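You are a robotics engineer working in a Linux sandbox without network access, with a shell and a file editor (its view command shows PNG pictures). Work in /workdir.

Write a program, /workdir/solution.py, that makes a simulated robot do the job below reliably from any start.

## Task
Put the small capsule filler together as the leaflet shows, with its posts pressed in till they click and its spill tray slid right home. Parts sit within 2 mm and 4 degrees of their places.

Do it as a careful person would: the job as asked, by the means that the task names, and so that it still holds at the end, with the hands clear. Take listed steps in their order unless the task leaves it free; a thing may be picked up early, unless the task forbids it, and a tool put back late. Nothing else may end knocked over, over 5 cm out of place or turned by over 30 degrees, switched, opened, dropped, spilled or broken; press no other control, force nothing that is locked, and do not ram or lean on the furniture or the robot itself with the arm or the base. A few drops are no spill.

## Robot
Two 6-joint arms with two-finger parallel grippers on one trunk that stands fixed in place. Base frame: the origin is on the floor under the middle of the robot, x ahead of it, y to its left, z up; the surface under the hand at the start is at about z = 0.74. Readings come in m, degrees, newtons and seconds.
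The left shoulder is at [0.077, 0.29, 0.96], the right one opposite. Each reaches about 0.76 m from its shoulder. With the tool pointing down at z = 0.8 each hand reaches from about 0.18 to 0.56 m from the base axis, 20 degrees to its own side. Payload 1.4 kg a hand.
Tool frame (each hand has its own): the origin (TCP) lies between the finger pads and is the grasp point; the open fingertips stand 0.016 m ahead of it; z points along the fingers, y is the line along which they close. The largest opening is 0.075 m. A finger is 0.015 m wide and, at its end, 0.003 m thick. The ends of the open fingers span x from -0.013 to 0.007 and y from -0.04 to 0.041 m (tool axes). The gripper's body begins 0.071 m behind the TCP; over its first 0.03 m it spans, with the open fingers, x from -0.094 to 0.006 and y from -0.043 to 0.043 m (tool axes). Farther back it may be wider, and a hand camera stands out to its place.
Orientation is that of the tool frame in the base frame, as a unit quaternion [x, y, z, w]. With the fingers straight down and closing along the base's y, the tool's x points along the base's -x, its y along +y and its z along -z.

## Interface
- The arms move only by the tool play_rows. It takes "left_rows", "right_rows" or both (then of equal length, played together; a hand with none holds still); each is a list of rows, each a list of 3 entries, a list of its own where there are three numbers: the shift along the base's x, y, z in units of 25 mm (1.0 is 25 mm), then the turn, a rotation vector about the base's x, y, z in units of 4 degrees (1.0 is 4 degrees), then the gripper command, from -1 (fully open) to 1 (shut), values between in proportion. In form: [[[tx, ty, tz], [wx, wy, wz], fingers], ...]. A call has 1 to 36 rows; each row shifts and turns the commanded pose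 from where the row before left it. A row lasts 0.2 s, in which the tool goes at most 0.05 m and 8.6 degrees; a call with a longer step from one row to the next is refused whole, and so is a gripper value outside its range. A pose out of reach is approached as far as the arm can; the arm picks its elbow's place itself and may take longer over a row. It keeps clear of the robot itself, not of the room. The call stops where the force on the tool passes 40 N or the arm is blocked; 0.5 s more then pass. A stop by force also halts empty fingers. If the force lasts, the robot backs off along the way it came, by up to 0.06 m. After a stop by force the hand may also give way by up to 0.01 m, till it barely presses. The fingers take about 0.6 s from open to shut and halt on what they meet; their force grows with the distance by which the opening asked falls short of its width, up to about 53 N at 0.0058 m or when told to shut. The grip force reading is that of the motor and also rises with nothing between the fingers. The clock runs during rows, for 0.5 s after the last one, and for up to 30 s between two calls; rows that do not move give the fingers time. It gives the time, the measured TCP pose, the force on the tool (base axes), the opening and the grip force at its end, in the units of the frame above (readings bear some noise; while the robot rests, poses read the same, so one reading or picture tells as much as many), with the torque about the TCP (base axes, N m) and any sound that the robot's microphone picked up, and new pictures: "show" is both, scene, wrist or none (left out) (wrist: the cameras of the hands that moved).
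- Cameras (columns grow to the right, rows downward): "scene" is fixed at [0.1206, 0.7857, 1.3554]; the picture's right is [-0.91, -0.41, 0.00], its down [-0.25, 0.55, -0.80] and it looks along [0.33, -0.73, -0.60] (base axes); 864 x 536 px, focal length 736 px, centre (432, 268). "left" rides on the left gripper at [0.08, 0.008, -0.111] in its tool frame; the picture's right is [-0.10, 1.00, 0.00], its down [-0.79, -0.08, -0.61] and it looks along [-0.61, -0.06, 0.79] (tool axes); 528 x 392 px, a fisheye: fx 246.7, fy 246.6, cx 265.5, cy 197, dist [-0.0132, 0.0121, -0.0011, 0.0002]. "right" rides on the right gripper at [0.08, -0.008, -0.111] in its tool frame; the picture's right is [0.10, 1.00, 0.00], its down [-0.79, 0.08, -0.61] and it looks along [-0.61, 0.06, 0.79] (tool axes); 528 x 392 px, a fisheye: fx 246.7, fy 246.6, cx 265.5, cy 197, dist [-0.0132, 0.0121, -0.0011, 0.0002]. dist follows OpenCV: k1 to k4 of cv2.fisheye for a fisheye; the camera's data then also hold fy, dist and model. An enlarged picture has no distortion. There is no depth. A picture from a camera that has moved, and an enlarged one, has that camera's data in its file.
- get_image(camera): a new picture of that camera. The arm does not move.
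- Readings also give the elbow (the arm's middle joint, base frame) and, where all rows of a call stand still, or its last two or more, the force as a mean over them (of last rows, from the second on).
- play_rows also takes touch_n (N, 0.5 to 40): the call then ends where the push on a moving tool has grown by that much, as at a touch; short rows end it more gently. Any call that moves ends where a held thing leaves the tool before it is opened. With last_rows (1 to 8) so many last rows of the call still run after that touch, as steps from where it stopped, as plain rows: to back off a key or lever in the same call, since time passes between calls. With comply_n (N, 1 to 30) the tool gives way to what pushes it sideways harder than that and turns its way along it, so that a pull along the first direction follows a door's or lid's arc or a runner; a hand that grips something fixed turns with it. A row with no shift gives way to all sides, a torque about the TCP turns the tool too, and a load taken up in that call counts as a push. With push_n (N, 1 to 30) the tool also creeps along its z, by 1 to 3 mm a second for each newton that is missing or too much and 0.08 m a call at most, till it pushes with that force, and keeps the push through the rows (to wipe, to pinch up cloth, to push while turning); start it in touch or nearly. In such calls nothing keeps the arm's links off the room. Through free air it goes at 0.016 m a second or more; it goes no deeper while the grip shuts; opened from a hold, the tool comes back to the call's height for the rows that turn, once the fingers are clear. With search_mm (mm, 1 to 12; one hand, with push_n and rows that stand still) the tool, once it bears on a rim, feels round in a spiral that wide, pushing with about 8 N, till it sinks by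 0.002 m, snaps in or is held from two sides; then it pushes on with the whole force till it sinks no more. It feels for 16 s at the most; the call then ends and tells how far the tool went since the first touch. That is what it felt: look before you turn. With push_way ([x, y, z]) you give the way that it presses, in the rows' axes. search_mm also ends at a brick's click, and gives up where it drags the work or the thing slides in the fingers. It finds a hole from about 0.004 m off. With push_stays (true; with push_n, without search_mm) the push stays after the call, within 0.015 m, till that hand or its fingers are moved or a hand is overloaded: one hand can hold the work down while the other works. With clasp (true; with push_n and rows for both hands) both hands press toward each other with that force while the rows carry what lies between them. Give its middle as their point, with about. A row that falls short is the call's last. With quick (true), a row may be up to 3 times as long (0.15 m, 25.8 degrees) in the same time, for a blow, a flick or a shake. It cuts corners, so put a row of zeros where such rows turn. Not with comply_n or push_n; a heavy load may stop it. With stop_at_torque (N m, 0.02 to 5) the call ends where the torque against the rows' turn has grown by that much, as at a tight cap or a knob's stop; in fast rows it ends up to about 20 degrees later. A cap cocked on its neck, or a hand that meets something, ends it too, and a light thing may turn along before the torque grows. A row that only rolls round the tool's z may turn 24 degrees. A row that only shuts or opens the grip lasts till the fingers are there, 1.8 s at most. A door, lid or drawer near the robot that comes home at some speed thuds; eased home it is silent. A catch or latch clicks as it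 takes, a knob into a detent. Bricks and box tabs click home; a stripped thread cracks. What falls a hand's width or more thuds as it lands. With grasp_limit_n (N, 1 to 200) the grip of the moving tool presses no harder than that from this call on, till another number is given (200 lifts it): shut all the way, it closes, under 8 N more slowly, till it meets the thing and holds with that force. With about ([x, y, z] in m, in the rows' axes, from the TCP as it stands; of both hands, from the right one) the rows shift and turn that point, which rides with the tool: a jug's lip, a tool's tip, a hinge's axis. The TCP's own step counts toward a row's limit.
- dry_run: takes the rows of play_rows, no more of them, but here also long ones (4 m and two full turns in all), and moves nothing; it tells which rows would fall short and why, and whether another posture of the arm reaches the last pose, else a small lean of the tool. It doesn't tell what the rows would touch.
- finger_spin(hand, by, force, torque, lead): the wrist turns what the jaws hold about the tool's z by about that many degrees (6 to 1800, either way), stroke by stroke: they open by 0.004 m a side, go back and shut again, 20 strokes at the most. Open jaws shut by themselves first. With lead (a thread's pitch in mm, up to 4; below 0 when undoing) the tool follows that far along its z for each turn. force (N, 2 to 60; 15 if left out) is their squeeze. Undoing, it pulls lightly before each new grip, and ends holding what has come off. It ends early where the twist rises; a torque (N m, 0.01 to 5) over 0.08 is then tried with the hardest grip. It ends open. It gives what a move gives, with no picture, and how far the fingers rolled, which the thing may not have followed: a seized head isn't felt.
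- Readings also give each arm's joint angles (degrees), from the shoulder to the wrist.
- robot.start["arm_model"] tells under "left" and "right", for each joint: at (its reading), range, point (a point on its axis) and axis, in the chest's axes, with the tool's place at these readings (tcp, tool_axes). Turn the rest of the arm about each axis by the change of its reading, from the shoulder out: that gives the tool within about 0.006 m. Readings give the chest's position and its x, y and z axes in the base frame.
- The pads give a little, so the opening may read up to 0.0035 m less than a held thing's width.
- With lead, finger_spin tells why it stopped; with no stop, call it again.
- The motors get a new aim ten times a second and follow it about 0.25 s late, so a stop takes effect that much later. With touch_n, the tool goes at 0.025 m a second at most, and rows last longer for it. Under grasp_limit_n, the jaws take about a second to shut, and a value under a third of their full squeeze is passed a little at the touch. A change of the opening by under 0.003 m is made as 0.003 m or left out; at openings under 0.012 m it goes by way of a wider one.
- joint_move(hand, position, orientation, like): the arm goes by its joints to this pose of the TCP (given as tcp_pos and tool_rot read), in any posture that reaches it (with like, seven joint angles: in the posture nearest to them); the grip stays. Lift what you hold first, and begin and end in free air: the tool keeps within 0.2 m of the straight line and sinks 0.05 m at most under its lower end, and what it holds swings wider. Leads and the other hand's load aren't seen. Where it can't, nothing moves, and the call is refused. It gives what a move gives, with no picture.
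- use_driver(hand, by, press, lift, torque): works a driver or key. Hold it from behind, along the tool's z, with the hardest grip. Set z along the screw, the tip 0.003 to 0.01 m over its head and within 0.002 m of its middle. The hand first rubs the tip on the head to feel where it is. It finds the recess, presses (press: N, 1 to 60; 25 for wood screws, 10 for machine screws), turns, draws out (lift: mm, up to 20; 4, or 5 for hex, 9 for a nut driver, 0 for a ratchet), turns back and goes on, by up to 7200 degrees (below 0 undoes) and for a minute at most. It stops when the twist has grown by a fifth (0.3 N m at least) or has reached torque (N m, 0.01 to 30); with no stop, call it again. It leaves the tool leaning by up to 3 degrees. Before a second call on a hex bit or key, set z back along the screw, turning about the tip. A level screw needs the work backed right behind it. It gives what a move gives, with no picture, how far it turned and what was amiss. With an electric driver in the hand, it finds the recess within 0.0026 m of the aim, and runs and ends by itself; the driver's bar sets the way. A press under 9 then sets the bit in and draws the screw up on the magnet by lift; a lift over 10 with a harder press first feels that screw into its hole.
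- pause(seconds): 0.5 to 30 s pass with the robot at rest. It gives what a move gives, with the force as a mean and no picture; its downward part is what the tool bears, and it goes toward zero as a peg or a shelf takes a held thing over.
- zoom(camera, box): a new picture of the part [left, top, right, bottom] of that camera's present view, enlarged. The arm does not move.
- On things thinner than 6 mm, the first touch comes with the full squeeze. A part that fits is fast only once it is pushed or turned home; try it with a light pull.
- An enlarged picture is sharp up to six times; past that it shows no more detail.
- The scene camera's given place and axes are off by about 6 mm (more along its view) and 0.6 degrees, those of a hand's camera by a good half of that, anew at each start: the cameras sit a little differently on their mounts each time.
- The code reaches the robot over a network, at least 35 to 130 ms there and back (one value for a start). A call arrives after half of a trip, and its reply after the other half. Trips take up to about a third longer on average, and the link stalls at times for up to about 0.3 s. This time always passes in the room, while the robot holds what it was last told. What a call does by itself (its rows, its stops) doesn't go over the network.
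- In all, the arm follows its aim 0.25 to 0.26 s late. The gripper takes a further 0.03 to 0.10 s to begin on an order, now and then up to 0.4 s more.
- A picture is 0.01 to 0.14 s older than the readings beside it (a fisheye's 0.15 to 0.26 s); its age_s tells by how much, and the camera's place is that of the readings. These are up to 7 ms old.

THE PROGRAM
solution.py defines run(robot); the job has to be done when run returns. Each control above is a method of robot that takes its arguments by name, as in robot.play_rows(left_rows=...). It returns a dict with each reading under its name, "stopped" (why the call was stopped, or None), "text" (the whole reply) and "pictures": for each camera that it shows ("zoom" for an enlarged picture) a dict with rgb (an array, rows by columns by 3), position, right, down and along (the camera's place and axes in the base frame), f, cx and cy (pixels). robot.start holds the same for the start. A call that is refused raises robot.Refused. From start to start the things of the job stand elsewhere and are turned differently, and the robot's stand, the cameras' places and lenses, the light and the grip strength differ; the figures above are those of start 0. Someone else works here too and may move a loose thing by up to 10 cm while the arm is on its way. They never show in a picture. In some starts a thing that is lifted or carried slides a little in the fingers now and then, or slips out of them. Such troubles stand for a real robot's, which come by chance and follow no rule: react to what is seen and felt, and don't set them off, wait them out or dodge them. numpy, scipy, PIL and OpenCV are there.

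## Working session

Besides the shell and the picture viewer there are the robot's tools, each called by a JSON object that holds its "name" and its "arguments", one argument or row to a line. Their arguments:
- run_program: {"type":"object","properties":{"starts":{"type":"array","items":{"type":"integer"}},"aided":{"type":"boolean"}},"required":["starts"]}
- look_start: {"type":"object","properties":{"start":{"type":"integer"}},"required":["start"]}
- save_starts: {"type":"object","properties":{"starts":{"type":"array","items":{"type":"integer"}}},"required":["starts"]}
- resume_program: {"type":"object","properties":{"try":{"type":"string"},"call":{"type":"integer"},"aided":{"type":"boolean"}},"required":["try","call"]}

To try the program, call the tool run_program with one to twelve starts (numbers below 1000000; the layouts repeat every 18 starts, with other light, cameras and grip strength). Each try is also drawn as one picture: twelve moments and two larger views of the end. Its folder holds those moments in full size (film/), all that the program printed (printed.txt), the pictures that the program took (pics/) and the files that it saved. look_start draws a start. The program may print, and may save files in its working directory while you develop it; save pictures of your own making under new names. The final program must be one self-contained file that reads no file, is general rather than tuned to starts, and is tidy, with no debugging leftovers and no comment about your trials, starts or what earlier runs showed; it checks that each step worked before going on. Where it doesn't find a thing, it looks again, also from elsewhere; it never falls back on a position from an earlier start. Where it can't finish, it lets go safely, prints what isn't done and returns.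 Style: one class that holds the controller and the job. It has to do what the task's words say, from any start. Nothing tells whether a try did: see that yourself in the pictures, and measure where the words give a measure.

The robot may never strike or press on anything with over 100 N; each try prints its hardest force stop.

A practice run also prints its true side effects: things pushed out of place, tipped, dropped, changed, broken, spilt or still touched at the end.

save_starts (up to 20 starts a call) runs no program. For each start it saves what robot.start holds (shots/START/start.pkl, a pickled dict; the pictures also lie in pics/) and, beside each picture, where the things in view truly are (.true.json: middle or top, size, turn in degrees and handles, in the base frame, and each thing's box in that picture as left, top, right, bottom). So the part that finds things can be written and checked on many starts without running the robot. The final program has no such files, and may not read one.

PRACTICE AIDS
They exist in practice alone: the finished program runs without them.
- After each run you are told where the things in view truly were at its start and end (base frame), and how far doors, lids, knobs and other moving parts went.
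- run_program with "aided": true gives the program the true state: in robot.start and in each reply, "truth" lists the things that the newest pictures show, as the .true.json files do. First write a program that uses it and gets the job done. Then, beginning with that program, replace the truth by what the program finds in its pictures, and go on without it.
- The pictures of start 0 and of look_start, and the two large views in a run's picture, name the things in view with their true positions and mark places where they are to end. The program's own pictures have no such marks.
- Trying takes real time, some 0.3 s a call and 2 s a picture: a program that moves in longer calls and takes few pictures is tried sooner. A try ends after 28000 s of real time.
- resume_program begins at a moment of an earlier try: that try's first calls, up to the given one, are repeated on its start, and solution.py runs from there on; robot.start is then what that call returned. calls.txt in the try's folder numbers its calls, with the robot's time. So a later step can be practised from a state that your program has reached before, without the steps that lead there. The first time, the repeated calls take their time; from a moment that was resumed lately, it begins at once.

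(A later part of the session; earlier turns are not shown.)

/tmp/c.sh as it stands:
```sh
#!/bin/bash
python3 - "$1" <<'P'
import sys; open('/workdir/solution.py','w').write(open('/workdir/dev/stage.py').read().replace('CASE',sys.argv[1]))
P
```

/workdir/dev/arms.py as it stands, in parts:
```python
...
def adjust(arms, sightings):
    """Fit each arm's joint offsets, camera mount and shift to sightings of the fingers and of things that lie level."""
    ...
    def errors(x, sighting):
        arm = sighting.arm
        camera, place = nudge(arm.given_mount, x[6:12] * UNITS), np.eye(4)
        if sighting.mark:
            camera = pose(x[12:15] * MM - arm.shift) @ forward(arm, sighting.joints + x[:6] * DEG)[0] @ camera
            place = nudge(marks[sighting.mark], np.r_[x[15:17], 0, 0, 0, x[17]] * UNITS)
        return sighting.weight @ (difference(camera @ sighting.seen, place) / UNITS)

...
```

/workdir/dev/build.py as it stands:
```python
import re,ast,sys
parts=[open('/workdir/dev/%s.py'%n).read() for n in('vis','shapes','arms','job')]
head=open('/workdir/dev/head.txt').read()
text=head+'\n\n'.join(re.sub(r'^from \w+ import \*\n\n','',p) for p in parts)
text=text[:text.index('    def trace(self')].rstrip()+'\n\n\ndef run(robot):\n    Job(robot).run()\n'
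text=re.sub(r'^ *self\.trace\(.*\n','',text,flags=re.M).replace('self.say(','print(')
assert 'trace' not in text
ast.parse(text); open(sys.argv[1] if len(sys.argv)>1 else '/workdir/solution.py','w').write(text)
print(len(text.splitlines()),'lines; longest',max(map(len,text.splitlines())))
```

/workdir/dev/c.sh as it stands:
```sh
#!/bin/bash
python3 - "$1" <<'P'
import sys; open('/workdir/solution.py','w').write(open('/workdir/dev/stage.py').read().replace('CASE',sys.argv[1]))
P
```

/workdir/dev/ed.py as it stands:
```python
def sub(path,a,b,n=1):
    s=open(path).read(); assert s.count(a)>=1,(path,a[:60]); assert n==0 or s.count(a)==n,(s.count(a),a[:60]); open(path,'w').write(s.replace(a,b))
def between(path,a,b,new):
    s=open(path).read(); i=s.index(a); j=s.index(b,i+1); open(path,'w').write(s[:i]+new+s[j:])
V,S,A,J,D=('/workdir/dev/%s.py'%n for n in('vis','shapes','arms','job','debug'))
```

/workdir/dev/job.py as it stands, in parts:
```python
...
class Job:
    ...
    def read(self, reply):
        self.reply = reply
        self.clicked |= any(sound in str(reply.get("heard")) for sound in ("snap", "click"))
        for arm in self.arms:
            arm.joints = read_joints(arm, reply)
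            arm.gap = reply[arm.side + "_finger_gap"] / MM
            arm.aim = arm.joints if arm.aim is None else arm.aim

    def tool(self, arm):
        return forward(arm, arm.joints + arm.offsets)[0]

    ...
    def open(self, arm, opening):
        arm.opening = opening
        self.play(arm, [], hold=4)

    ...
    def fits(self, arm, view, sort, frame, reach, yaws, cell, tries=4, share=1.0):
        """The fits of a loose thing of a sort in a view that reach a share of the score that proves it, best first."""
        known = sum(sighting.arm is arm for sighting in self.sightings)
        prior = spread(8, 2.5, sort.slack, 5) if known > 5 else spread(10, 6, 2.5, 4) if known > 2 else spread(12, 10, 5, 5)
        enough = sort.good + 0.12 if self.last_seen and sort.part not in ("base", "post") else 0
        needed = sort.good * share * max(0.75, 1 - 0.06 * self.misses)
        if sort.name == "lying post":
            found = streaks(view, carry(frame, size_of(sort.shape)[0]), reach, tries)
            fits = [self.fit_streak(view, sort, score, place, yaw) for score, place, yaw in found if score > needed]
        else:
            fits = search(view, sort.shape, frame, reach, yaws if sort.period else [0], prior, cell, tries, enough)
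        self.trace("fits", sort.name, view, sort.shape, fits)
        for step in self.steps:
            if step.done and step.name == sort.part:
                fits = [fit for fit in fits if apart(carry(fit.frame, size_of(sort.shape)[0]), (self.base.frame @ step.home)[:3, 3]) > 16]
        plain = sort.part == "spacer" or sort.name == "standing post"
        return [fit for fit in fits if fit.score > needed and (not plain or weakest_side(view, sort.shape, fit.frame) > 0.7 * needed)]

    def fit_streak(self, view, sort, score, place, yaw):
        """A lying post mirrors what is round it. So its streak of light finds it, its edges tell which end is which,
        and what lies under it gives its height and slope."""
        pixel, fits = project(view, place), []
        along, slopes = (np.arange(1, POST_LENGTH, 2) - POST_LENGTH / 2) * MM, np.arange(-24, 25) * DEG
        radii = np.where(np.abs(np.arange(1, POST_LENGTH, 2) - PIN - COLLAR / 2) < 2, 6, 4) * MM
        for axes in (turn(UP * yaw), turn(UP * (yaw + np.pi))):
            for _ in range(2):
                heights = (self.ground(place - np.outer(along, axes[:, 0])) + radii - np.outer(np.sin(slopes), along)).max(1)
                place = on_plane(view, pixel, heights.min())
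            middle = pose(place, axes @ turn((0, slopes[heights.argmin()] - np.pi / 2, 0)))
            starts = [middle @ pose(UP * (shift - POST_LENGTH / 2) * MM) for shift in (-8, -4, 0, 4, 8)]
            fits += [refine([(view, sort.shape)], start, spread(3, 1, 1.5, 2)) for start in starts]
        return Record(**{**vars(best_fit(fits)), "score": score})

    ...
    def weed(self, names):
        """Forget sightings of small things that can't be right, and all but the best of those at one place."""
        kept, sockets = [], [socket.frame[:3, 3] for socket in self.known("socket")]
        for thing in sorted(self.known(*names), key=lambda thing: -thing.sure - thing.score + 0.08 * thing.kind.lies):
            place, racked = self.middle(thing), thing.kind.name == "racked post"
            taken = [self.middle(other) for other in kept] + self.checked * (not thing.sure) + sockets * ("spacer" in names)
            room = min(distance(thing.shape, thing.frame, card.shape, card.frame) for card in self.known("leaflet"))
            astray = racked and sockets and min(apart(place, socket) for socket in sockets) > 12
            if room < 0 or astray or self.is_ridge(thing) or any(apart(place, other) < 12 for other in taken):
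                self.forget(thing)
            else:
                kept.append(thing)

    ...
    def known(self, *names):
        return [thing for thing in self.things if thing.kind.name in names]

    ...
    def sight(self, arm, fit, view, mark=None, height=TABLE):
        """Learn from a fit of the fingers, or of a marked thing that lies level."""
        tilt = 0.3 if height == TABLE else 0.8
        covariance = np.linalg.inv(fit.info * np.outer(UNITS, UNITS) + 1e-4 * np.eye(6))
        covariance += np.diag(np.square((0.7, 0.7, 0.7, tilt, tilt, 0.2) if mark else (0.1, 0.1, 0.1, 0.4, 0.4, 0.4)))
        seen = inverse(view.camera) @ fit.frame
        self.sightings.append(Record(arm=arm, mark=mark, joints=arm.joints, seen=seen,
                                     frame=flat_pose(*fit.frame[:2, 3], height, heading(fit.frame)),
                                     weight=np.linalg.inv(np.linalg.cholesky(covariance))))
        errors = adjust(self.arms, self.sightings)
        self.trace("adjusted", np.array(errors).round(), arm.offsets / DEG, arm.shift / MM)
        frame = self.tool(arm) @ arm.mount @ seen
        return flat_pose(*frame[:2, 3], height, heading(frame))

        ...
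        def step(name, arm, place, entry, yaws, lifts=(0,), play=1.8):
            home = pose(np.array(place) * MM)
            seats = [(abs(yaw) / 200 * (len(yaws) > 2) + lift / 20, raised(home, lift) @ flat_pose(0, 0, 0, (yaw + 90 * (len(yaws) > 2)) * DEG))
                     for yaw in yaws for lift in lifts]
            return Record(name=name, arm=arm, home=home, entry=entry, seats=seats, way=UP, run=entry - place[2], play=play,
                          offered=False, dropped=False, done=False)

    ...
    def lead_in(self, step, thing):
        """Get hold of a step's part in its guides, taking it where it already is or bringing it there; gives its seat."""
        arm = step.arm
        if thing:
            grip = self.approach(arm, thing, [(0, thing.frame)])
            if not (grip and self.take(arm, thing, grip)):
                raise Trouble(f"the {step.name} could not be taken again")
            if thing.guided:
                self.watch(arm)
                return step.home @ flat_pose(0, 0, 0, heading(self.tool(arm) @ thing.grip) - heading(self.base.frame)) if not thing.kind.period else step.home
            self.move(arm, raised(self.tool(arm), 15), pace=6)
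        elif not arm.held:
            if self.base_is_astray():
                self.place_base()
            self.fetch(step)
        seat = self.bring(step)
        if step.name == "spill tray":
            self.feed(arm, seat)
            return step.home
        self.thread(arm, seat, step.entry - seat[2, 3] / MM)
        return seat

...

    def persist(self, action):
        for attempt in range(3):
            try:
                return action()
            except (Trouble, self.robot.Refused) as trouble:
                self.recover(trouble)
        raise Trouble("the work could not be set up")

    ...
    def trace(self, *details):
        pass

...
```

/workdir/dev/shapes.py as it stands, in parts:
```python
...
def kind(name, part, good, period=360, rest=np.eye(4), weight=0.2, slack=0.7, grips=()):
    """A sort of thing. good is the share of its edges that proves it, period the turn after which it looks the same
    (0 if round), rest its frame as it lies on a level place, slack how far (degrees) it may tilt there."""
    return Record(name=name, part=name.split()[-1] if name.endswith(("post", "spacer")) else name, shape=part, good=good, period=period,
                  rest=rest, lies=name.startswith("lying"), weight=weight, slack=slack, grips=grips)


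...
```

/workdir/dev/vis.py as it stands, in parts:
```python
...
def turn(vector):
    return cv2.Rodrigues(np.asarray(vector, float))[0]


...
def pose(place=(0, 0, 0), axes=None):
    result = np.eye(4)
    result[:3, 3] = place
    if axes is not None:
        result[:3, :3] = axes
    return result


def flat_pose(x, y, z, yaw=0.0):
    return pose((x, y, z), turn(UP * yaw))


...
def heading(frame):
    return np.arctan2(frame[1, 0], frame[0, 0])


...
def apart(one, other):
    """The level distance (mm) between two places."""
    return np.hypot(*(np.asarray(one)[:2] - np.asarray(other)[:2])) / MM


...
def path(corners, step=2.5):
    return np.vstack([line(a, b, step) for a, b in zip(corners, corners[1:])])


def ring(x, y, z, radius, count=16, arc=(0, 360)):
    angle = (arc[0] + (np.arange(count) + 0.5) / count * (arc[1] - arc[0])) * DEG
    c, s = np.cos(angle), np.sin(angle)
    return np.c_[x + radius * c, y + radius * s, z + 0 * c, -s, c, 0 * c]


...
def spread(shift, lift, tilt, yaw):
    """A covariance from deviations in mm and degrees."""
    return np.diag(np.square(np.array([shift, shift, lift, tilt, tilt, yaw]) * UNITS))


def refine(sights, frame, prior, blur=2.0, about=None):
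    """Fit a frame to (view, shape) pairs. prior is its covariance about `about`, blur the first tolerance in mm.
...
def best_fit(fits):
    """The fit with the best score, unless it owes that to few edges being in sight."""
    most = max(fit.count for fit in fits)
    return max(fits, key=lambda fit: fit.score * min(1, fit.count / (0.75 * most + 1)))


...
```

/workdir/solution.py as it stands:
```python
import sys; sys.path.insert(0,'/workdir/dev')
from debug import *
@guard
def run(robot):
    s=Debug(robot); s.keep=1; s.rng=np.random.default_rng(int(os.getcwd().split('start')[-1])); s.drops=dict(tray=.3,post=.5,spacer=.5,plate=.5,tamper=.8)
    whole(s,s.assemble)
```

View /workdir/pics/m.png

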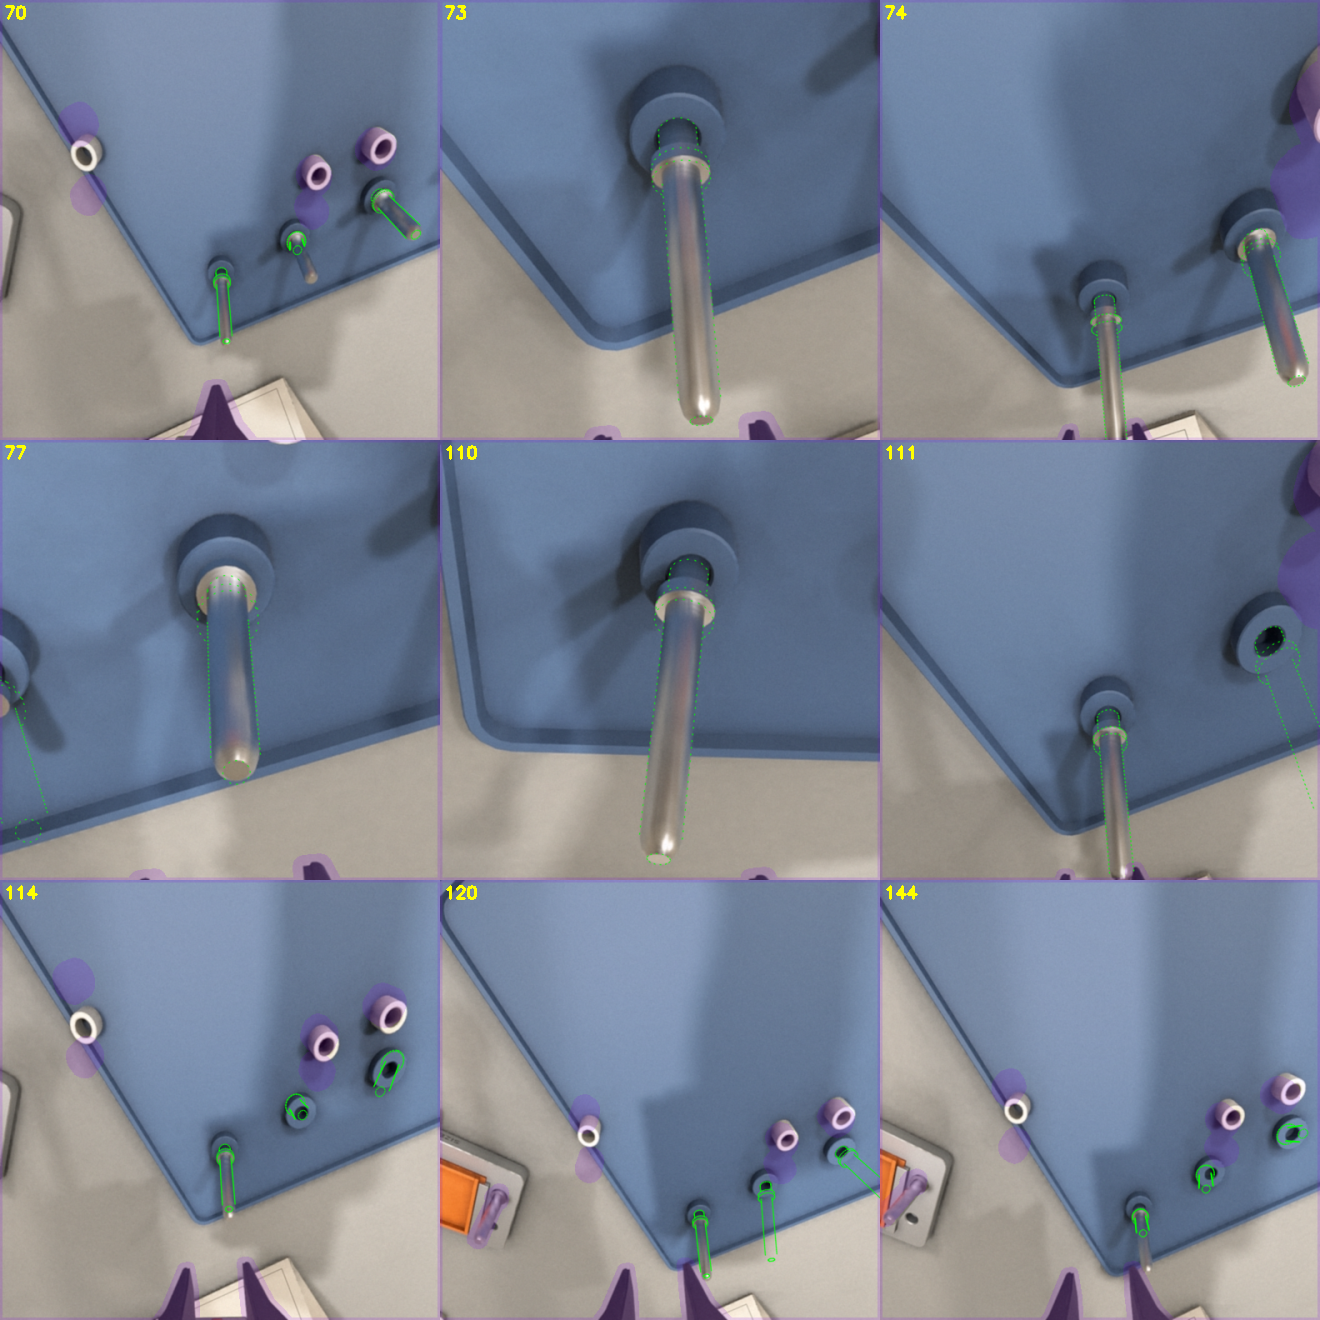

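```bash
cd /workdir/dev; python3 - <<'E'
from ed import *
sub(J,'''        self.trace("fits", sort.name, view, sort.shape, fits)
        for step''','''        if sort.name == "racked post" and reach < 40 and fits[0].score < 0.42:
            sockets = [socket.frame[:3, 3] for socket in self.known("socket") if apart(socket.frame[:3, 3], frame[:3, 3]) < 25]
            fits = sorted(fits + [self.fit_aslant(view, socket) for socket in sockets], key=lambda fit: -fit.score)
        self.trace("fits", sort.name, view, sort.shape, fits)
        for step''')
sub(J,'''    def fit_streak(self''','''    def fit_aslant(self, view, socket):
        """The best fit of a post that has fallen back onto a socket and jammed aslant in its mouth."""
        tilts = [turn(axis * angle * DEG) for axis in ring(0, 0, 0, 1, 8)[:, :3] for angle in (9, 19)]
        starts = [pose(socket + UP * PIN * MM, tilt) @ pose(-UP * PIN / 2 * MM) for tilt in tilts]
        return best_fit([refine([(view, self.kinds["post"].shape)], start, spread(4, 2, 5, 1), 3) for start in starts])

    def fit_streak(self''')
sub(J,"min(apart(place, socket) for socket in sockets) > 12","min(apart(thing.frame[:3, 3], socket) for socket in sockets) > 12")
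E
./c.sh "s=Debug.load(robot,'055_start14/step4'); s.keep=1; s.install(s.steps[4]); s.log('DONE',s.true('guide post'))"
```

```text
(no output)
```

{"name": "resume_program", "arguments": {
  "try": "055_start14",
  "call": 244,
  "aided": true
}}

```text
start 14: the program ran to its end; ended at 509 s after 45 calls; force stops 0; side effects: none; picture: runs/056_start14/film.png
truly, at the start (base frame, m): filler base middle [0.489, -0.035, 0.751], turned -46.0 degrees; spill tray middle [0.399, 0.225, 0.753], turned -88.0 degrees; spacer middle [0.517, 0.259, 0.753], turned -58.0 degrees; spacer middle [0.451, 0.103, 0.753], turned 14.0 degrees; spacer middle [0.379, 0.344, 0.753], turned 132.0 degrees; spacer middle [0.515, 0.223, 0.753], turned -172.0 degrees; narrow body plate middle [0.458, -0.297, 0.748], turned -69.0 degrees; narrow middle plate middle [0.534, -0.268, 0.748], turned -69.0 degrees; narrow capping plate middle [0.381, -0.326, 0.75], turned -69.0 degrees; narrow tamper middle [0.554, -0.392, 0.761], turned 7.0 degrees; guide post middle [0.544, 0.314, 0.777], turned -88.0 degrees; guide post middle [0.546, 0.258, 0.777], turned -88.0 degrees; guide post middle [0.547, 0.202, 0.777], turned -88.0 degrees; guide post middle [0.549, 0.146, 0.777], turned -88.0 degrees; plate tray middle [0.47, -0.331, 0.744], turned -69.0 degrees; post tray middle [0.462, 0.227, 0.747], turned -88.0 degrees
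truly, at the end (base frame, m): filler base middle [0.418, -0.035, 0.751], turned -145.0 degrees; spill tray middle [0.411, -0.024, 0.765], turned -145.0 degrees; spacer middle [0.517, 0.259, 0.753], turned -58.0 degrees; spacer middle [0.451, 0.103, 0.753], turned 14.0 degrees; spacer middle [0.379, 0.344, 0.753], turned 132.0 degrees; spacer middle [0.515, 0.223, 0.753], turned -172.0 degrees; narrow body plate middle [0.458, -0.297, 0.748], turned -69.0 degrees; narrow middle plate middle [0.534, -0.268, 0.748], turned -69.0 degrees; narrow capping plate middle [0.381, -0.326, 0.75], turned -69.0 degrees; narrow tamper middle [0.554, -0.392, 0.761], turned 7.0 degrees; guide post middle [0.376, -0.083, 0.78], turned -145.0 degrees; guide post middle [0.459, 0.014, 0.78], turned -136.0 degrees; guide post middle [0.358, -0.057, 0.78], turned -131.0 degrees; guide post middle [0.478, -0.012, 0.78], turned -133.0 degrees; post tray middle [0.462, 0.227, 0.747], turned -88.0 degrees; plate tray middle [0.47, -0.331, 0.744], turned -69.0 degrees
```

```bash
cd /workdir; cut -c1-200 runs/056*/log.txt | head -70
```

```text
[244] grip racked post 1.05 30 20
[246] #1 racked post 0.47 0.17 0.15 0.10 (550.1 146.8 745.6 yaw 0.8 tilt 15.7) 127 f1106 x108..423 y7..529
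[246] grip racked post 2.69 30 28
[248] #2 racked post 0.43 0.38 0.34 (562.0 139.9 751.7 yaw 1.5 tilt 15.5) 132 f1029 x119..414 y5..530
[248] grip racked post 3.31 0 28
[250] #3 racked post 0.44 0.33 0.15 (558.3 142.6 748.3 yaw 5.3 tilt 15.7) 158 f990 x120..411 y4..528
[252] #4 racked post 0.33 0.15 0.14 0.14 (548.7 143.5 749.9 yaw 0.3 tilt 8.4) 115 f1112 x141..388 y5..527
[253] trim 0 [-5.16  1.06]
[254] trim 1 [-1.88  0.54]
[255] trim 2 [-1.05  1.22]
[257] at grip [-1.82 -0.3   0.94 -0.63 -0.44  0.02]
[258] gap 0.0 8
[262] #5 racked post 0.55 0.39 0.39 0.35 0.32 (549.5 143.7 748.3 yaw 2.1 tilt 14.1) 114 f655 x0..528 y43..487
[262] #6 standing post 0.45 0.45 0.44 0.42 (567.4 138.2 746.8 yaw -0.0 tilt 0.1) 108 f655 x0..528 y43..487
[262] #7 lying post    f655 x0..528 y43..487
[262] grip racked post 2.22 30 28
[264] #8 racked post 0.45 0.32 0.32 (549.7 143.3 745.5 yaw -1.5 tilt 15.9) 158 f1041 x117..412 y3..529
[266] #9 racked post 0.47 0.37 0.35 (552.4 143.1 744.0 yaw -2.3 tilt 15.8) 158 f1133 x144..387 y6..528
[267] trim 0 [-1.77  0.28]
[268] trim 1 [-0.93 -0.54]
[268] at grip [-1.73  1.22 -3.16  0.37  0.38  0.03]
[269] gap 6.6 8
[271] #10 held post 0.58 (551.5 142.9 770.4 yaw -18.2 tilt 16.5) 87 f1017 x132..396 y3..530
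[271] in hand [ 0.73 -0.06 -0.49 -0.14  1.24  0.13] 6.6
[271] bring 0.39
[273] #11 held post 0.51 (473.9 -12.0 774.9 yaw -54.7 tilt 1.0) 88 f1033 x123..403 y1..527
[273] in hand [-0.12 -0.06  0.13 -0.18  0.17  0.16] 6.6
[274] #12 assembly 0.49 (415.3 -38.7 740.7 yaw -144.8 tilt 0.4) 1185 f216 x36..552 y-2..438
[276] #13 held post 0.54 (474.4 -15.0 761.5 yaw -54.6 tilt 0.9) 88 f1034 x126..404 y1..527
[276] in hand [-0.13 -0.    0.23  0.04  0.27 -0.03] 6.6
[277] #14 assembly 0.48 (414.7 -38.6 739.7 yaw -144.7 tilt 0.6) 1202 f220 x105..540 y106..449
[277] trim 0 [-4.11 -0.45]
[278] trim 1 [-3.25  0.15]
[279] trim 2 [-0.74 -0.19]
[280] trim 3 [-0.34  0.18]
[280] lined up 10.0 [-0.16  1.38 13.5   0.3  -0.11  0.12]
[281] dipped 10.0 [-0.05 -0.53  8.24 -0.3  -0.31  0.18]
[282] lowered 2.0 [-0.52  1.11  4.5   0.01  0.11 -0.09]
[283] #15 held post 0.54 (475.8 -16.5 749.5 yaw -54.8 tilt 0.5) 73 f1034 x126..404 y1..527
[283] in hand [ 0.06  0.09 -0.03  0.08 -0.21 -0.07] 6.6
[284] #16 assembly 0.48 (414.4 -38.4 739.5 yaw -144.8 tilt 0.6) 1189 f219 x65..542 y104..462
[285] reply {'heard': 'snap'}
[285] pressed 24 [-0.85  0.87  0.    0.14  0.1   0.18] True
[288] #17 assembly 0.50 (415.5 -37.9 741.2 yaw -144.5 tilt 0.4) 1021 f218 x37..550 y-33..424
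[289] #18 set post 0.64 (475.1 -14.9 746.1 yaw -144.5 tilt 0.4) 105 f1150 x173..355 y5..530
[289] lies [ 0.18 -0.11 -0.67 -0.1  -0.02 -0.  ]
[289] DONE [([0.376, -0.083, 0.78], -145.0, 0), ([0.459, 0.014, 0.78], -136.0, 0), ([0.358, -0.057, 0.78], -131.0, 0), ([0.478, -0.012, 0.78], -133.0, 0)]
```

```bash
cd /workdir/dev; python3 build.py; cp ../solution.py build_057.py; python3 - <<'E'
import ast,re
t=open('/workdir/solution.py').read(); tree=ast.parse(t)
names=[n.name for n in ast.walk(tree) if isinstance(n,(ast.FunctionDef,ast.ClassDef))]
for n in tree.body:
    if isinstance(n,ast.Assign):
        names+=[x.id for tg in n.targets for x in ast.walk(tg) if isinstance(x,ast.Name)]
print('unused',[n for n in names if len(re.findall(r'\b%s\b'%n,t))<2])
# unused locals
for f in ast.walk(tree):
    if isinstance(f,ast.FunctionDef):
        st={x.id for x in ast.walk(f) if isinstance(x,ast.Name) and isinstance(x.ctx,ast.Store)}|{a.arg for a in f.args.args}
        ld={x.id for x in ast.walk(f) if isinstance(x,ast.Name) and isinstance(x.ctx,ast.Load)}
        u=st-ld-{'_','self'}
        if u: print(f.name,u)
print([ (i+1,len(l)) for i,l in enumerate(t.splitlines()) if len(l)>150])
print(re.findall(r'(?i).{30}(?:debug|trial|start \d|open\(|pickle|truth).{20}',t))
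E
grep -n "^class\|^import\|^from\|^# " ../solution.py; head -20 ../solution.py; python3 -m pyflakes ../solution.py 2>/dev/null
```

```text
1886 lines; longest 158
unused ['__init__']
sight {'errors'}
persist {'attempt'}
[(1107, 153), (1572, 152), (1786, 158)]
[]
6:from types import SimpleNamespace as Record
8:import cv2
9:import numpy as np
10:from scipy.optimize import approx_fprime
11:from scipy.spatial import ConvexHull
12:from scipy.spatial.transform import Rotation
22:# ---- frames
84:# ---- shapes: edges as rows of point and direction, convex solids, upright rods (given in mm)
205:# ---- pictures
469:# ---- the parts (mm, origin at the middle of the underside)
631:# ---- the arms
800:class Job:
"""Puts the capsule filler together: base, spill tray, four posts, four spacers, three plates, tamper.

Things are found by fitting models of their edges to enlarged pictures from the hand cameras. The arms' readings are
corrected from such fits, and each part is lined up by seeing it and the base in the same picture.
"""
from types import SimpleNamespace as Record

import cv2
import numpy as np
from scipy.optimize import approx_fprime
from scipy.spatial import ConvexHull
from scipy.spatial.transform import Rotation

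MM = 0.001
DEG = np.pi / 180
UP = np.array([0.0, 0.0, 1.0])
UNITS = np.array([MM, MM, MM, DEG, DEG, DEG])
SCALE = np.array([MM, MM, MM, 1, 1, 1])
HUES = {"red": (0, 14), "orange": (23, 12), "yellow": (46, 13), "blue": (215, 25)}
```

```bash
cd /workdir/dev; python3 - <<'E'
from ed import *
sub(J,'''        errors = adjust(self.arms, self.sightings)
        self.trace("adjusted", np.array(errors).round(), arm.offsets / DEG, arm.shift / MM)
''','''        adjust(self.arms, self.sightings)
        self.trace("adjusted", arm.offsets / DEG, arm.shift / MM)
''')
sub(J,'''    def persist(self, action):
        for attempt in range(3):''','''    def persist(self, action):
        for _ in range(3):''')
sub(J,'''                return step.home @ flat_pose(0, 0, 0, heading(self.tool(arm) @ thing.grip) - heading(self.base.frame)) if not thing.kind.period else step.home
''','''                yaw = heading(self.tool(arm) @ thing.grip) - heading(self.base.frame)
                return step.home if thing.kind.period else step.home @ flat_pose(0, 0, 0, yaw)
''')
E
grep -n "^def adjust" -A48 arms.py
```

```text
125:def adjust(arms, sightings):
126-    """Fit each arm's joint offsets, camera mount and shift to sightings of the fingers and of things that lie level."""
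127-    marks = {sighting.mark: sighting.frame for sighting in sightings if sighting.mark}
128-    columns = {arm.side: np.arange(15) + 15 * k for k, arm in enumerate(arms)}
129-    columns.update({mark: np.arange(3) + 30 + 3 * k for k, mark in enumerate(marks)})
130-
131-    def errors(x, sighting):
132-        arm = sighting.arm
133-        camera, place = nudge(arm.given_mount, x[6:12] * UNITS), np.eye(4)
134-        if sighting.mark:
135-            camera = pose(x[12:15] * MM - arm.shift) @ forward(arm, sighting.joints + x[:6] * DEG)[0] @ camera
136-            place = nudge(marks[sighting.mark], np.r_[x[15:17], 0, 0, 0, x[17]] * UNITS)
137-        return sighting.weight @ (difference(camera @ sighting.seen, place) / UNITS)
138-
139-    prior = np.diag(np.r_[np.tile((1, 1.2, 1.2, 3.5, 2.5, 3, 4, 4, 4, 0.4, 0.4, 0.4, 99, 99, 99), 2), np.full(3 * len(marks), 99.0)] ** -2)
140-    x, terms = np.zeros(len(prior)), []
141-    for arm in arms:
142-        x[columns[arm.side]] = np.r_[arm.offsets / DEG, difference(arm.mount, arm.given_mount) / UNITS, arm.shift / MM]
143-        usual = forward(arm, solve(arm, pose((0.38, 0.6 * arm.points[0, 1], 0.85), pointing(0)))[0])[1]
144-        fingertip = np.c_[usual[:3] * DEG / MM, np.zeros((3, 6)), np.eye(3)] / 5
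145-        prior[np.ix_(columns[arm.side], columns[arm.side])] += fingertip.T @ fingertip
146-    for sighting in sightings:
147-        used = np.r_[columns[sighting.arm.side], columns.get(sighting.mark, [])].astype(int)
148-        terms.append((sighting, used, approx_fprime(x[used], errors, 0.01, sighting)))
149-    for tolerance in (30, 6, 3, 2.5, 2.5):
150-        normal, gradient = prior.copy(), prior @ x
151-        for sighting, used, jacobian in terms:
152-            error = errors(x[used], sighting)
153-            weight = 1 / (1 + error @ error / tolerance ** 2 / 2)
154-            normal[np.ix_(used, used)] += weight * jacobian.T @ jacobian
155-            gradient[used] += weight * jacobian.T @ error
156-        x -= np.linalg.solve(normal, gradient)
157-    for arm in arms:
158-        found = x[columns[arm.side]]
159-        arm.offsets, arm.mount, arm.shift = found[:6] * DEG, nudge(arm.given_mount, found[6:12] * UNITS), found[12:] * MM
160-    return [np.linalg.norm(errors(x[used], sighting)) for sighting, used, _ in terms]
```

```bash
cd /workdir/dev; python3 - <<'E'
from ed import *
sub(A,"    return [np.linalg.norm(errors(x[used], sighting)) for sighting, used, _ in terms]\n","")
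E
python3 build.py; cp ../solution.py build_057.py; python3 -c "
import sys; sys.path.insert(0,'/workdir'); import solution"; sed -n 785,802p ../solution.py; tail -22 ../solution.py
```

```text
1886 lines; longest 153
    for arm in arms:
        found = x[columns[arm.side]]
        arm.offsets, arm.mount, arm.shift = found[:6] * DEG, nudge(arm.given_mount, found[6:12] * UNITS), found[12:] * MM


TABLE = 0.74
TRAY_FLOOR = TABLE + 4 * MM
Trouble = RuntimeError
SMALL = {"post": ("racked post", "standing post", "lying post"), "spacer": ("spacer", "lying spacer")}
BULKY = ("spill tray", "blue plate", "yellow plate", "red plate", "tamper")
AWKWARD = 9
ROLLS = (0, 55, -55)


class Job:
    def __init__(self, robot):
        self.robot = robot
        self.left, self.right = self.arms = [make_arm(robot.start, side) for side in ("left", "right")]
        """Lay down whatever is still held and take both hands clear."""
        for arm in self.arms:
            for _ in range(3):
                try:
                    if arm.held:
                        self.put_down(arm, self.free_places(arm.held))
                    self.park(arm)
                except (Trouble, self.robot.Refused) as trouble:
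                    self.recover(trouble)

    def run(self):
        try:
            self.assemble()
        except (Trouble, self.robot.Refused) as trouble:
            print("Giving up:", trouble)
        self.leave()
        missing = [step.name for step in self.steps if not step.done]
        print("Not fitted: " + ", ".join(missing) if missing else "The capsule filler is put together.")


def run(robot):
    Job(robot).run()
```

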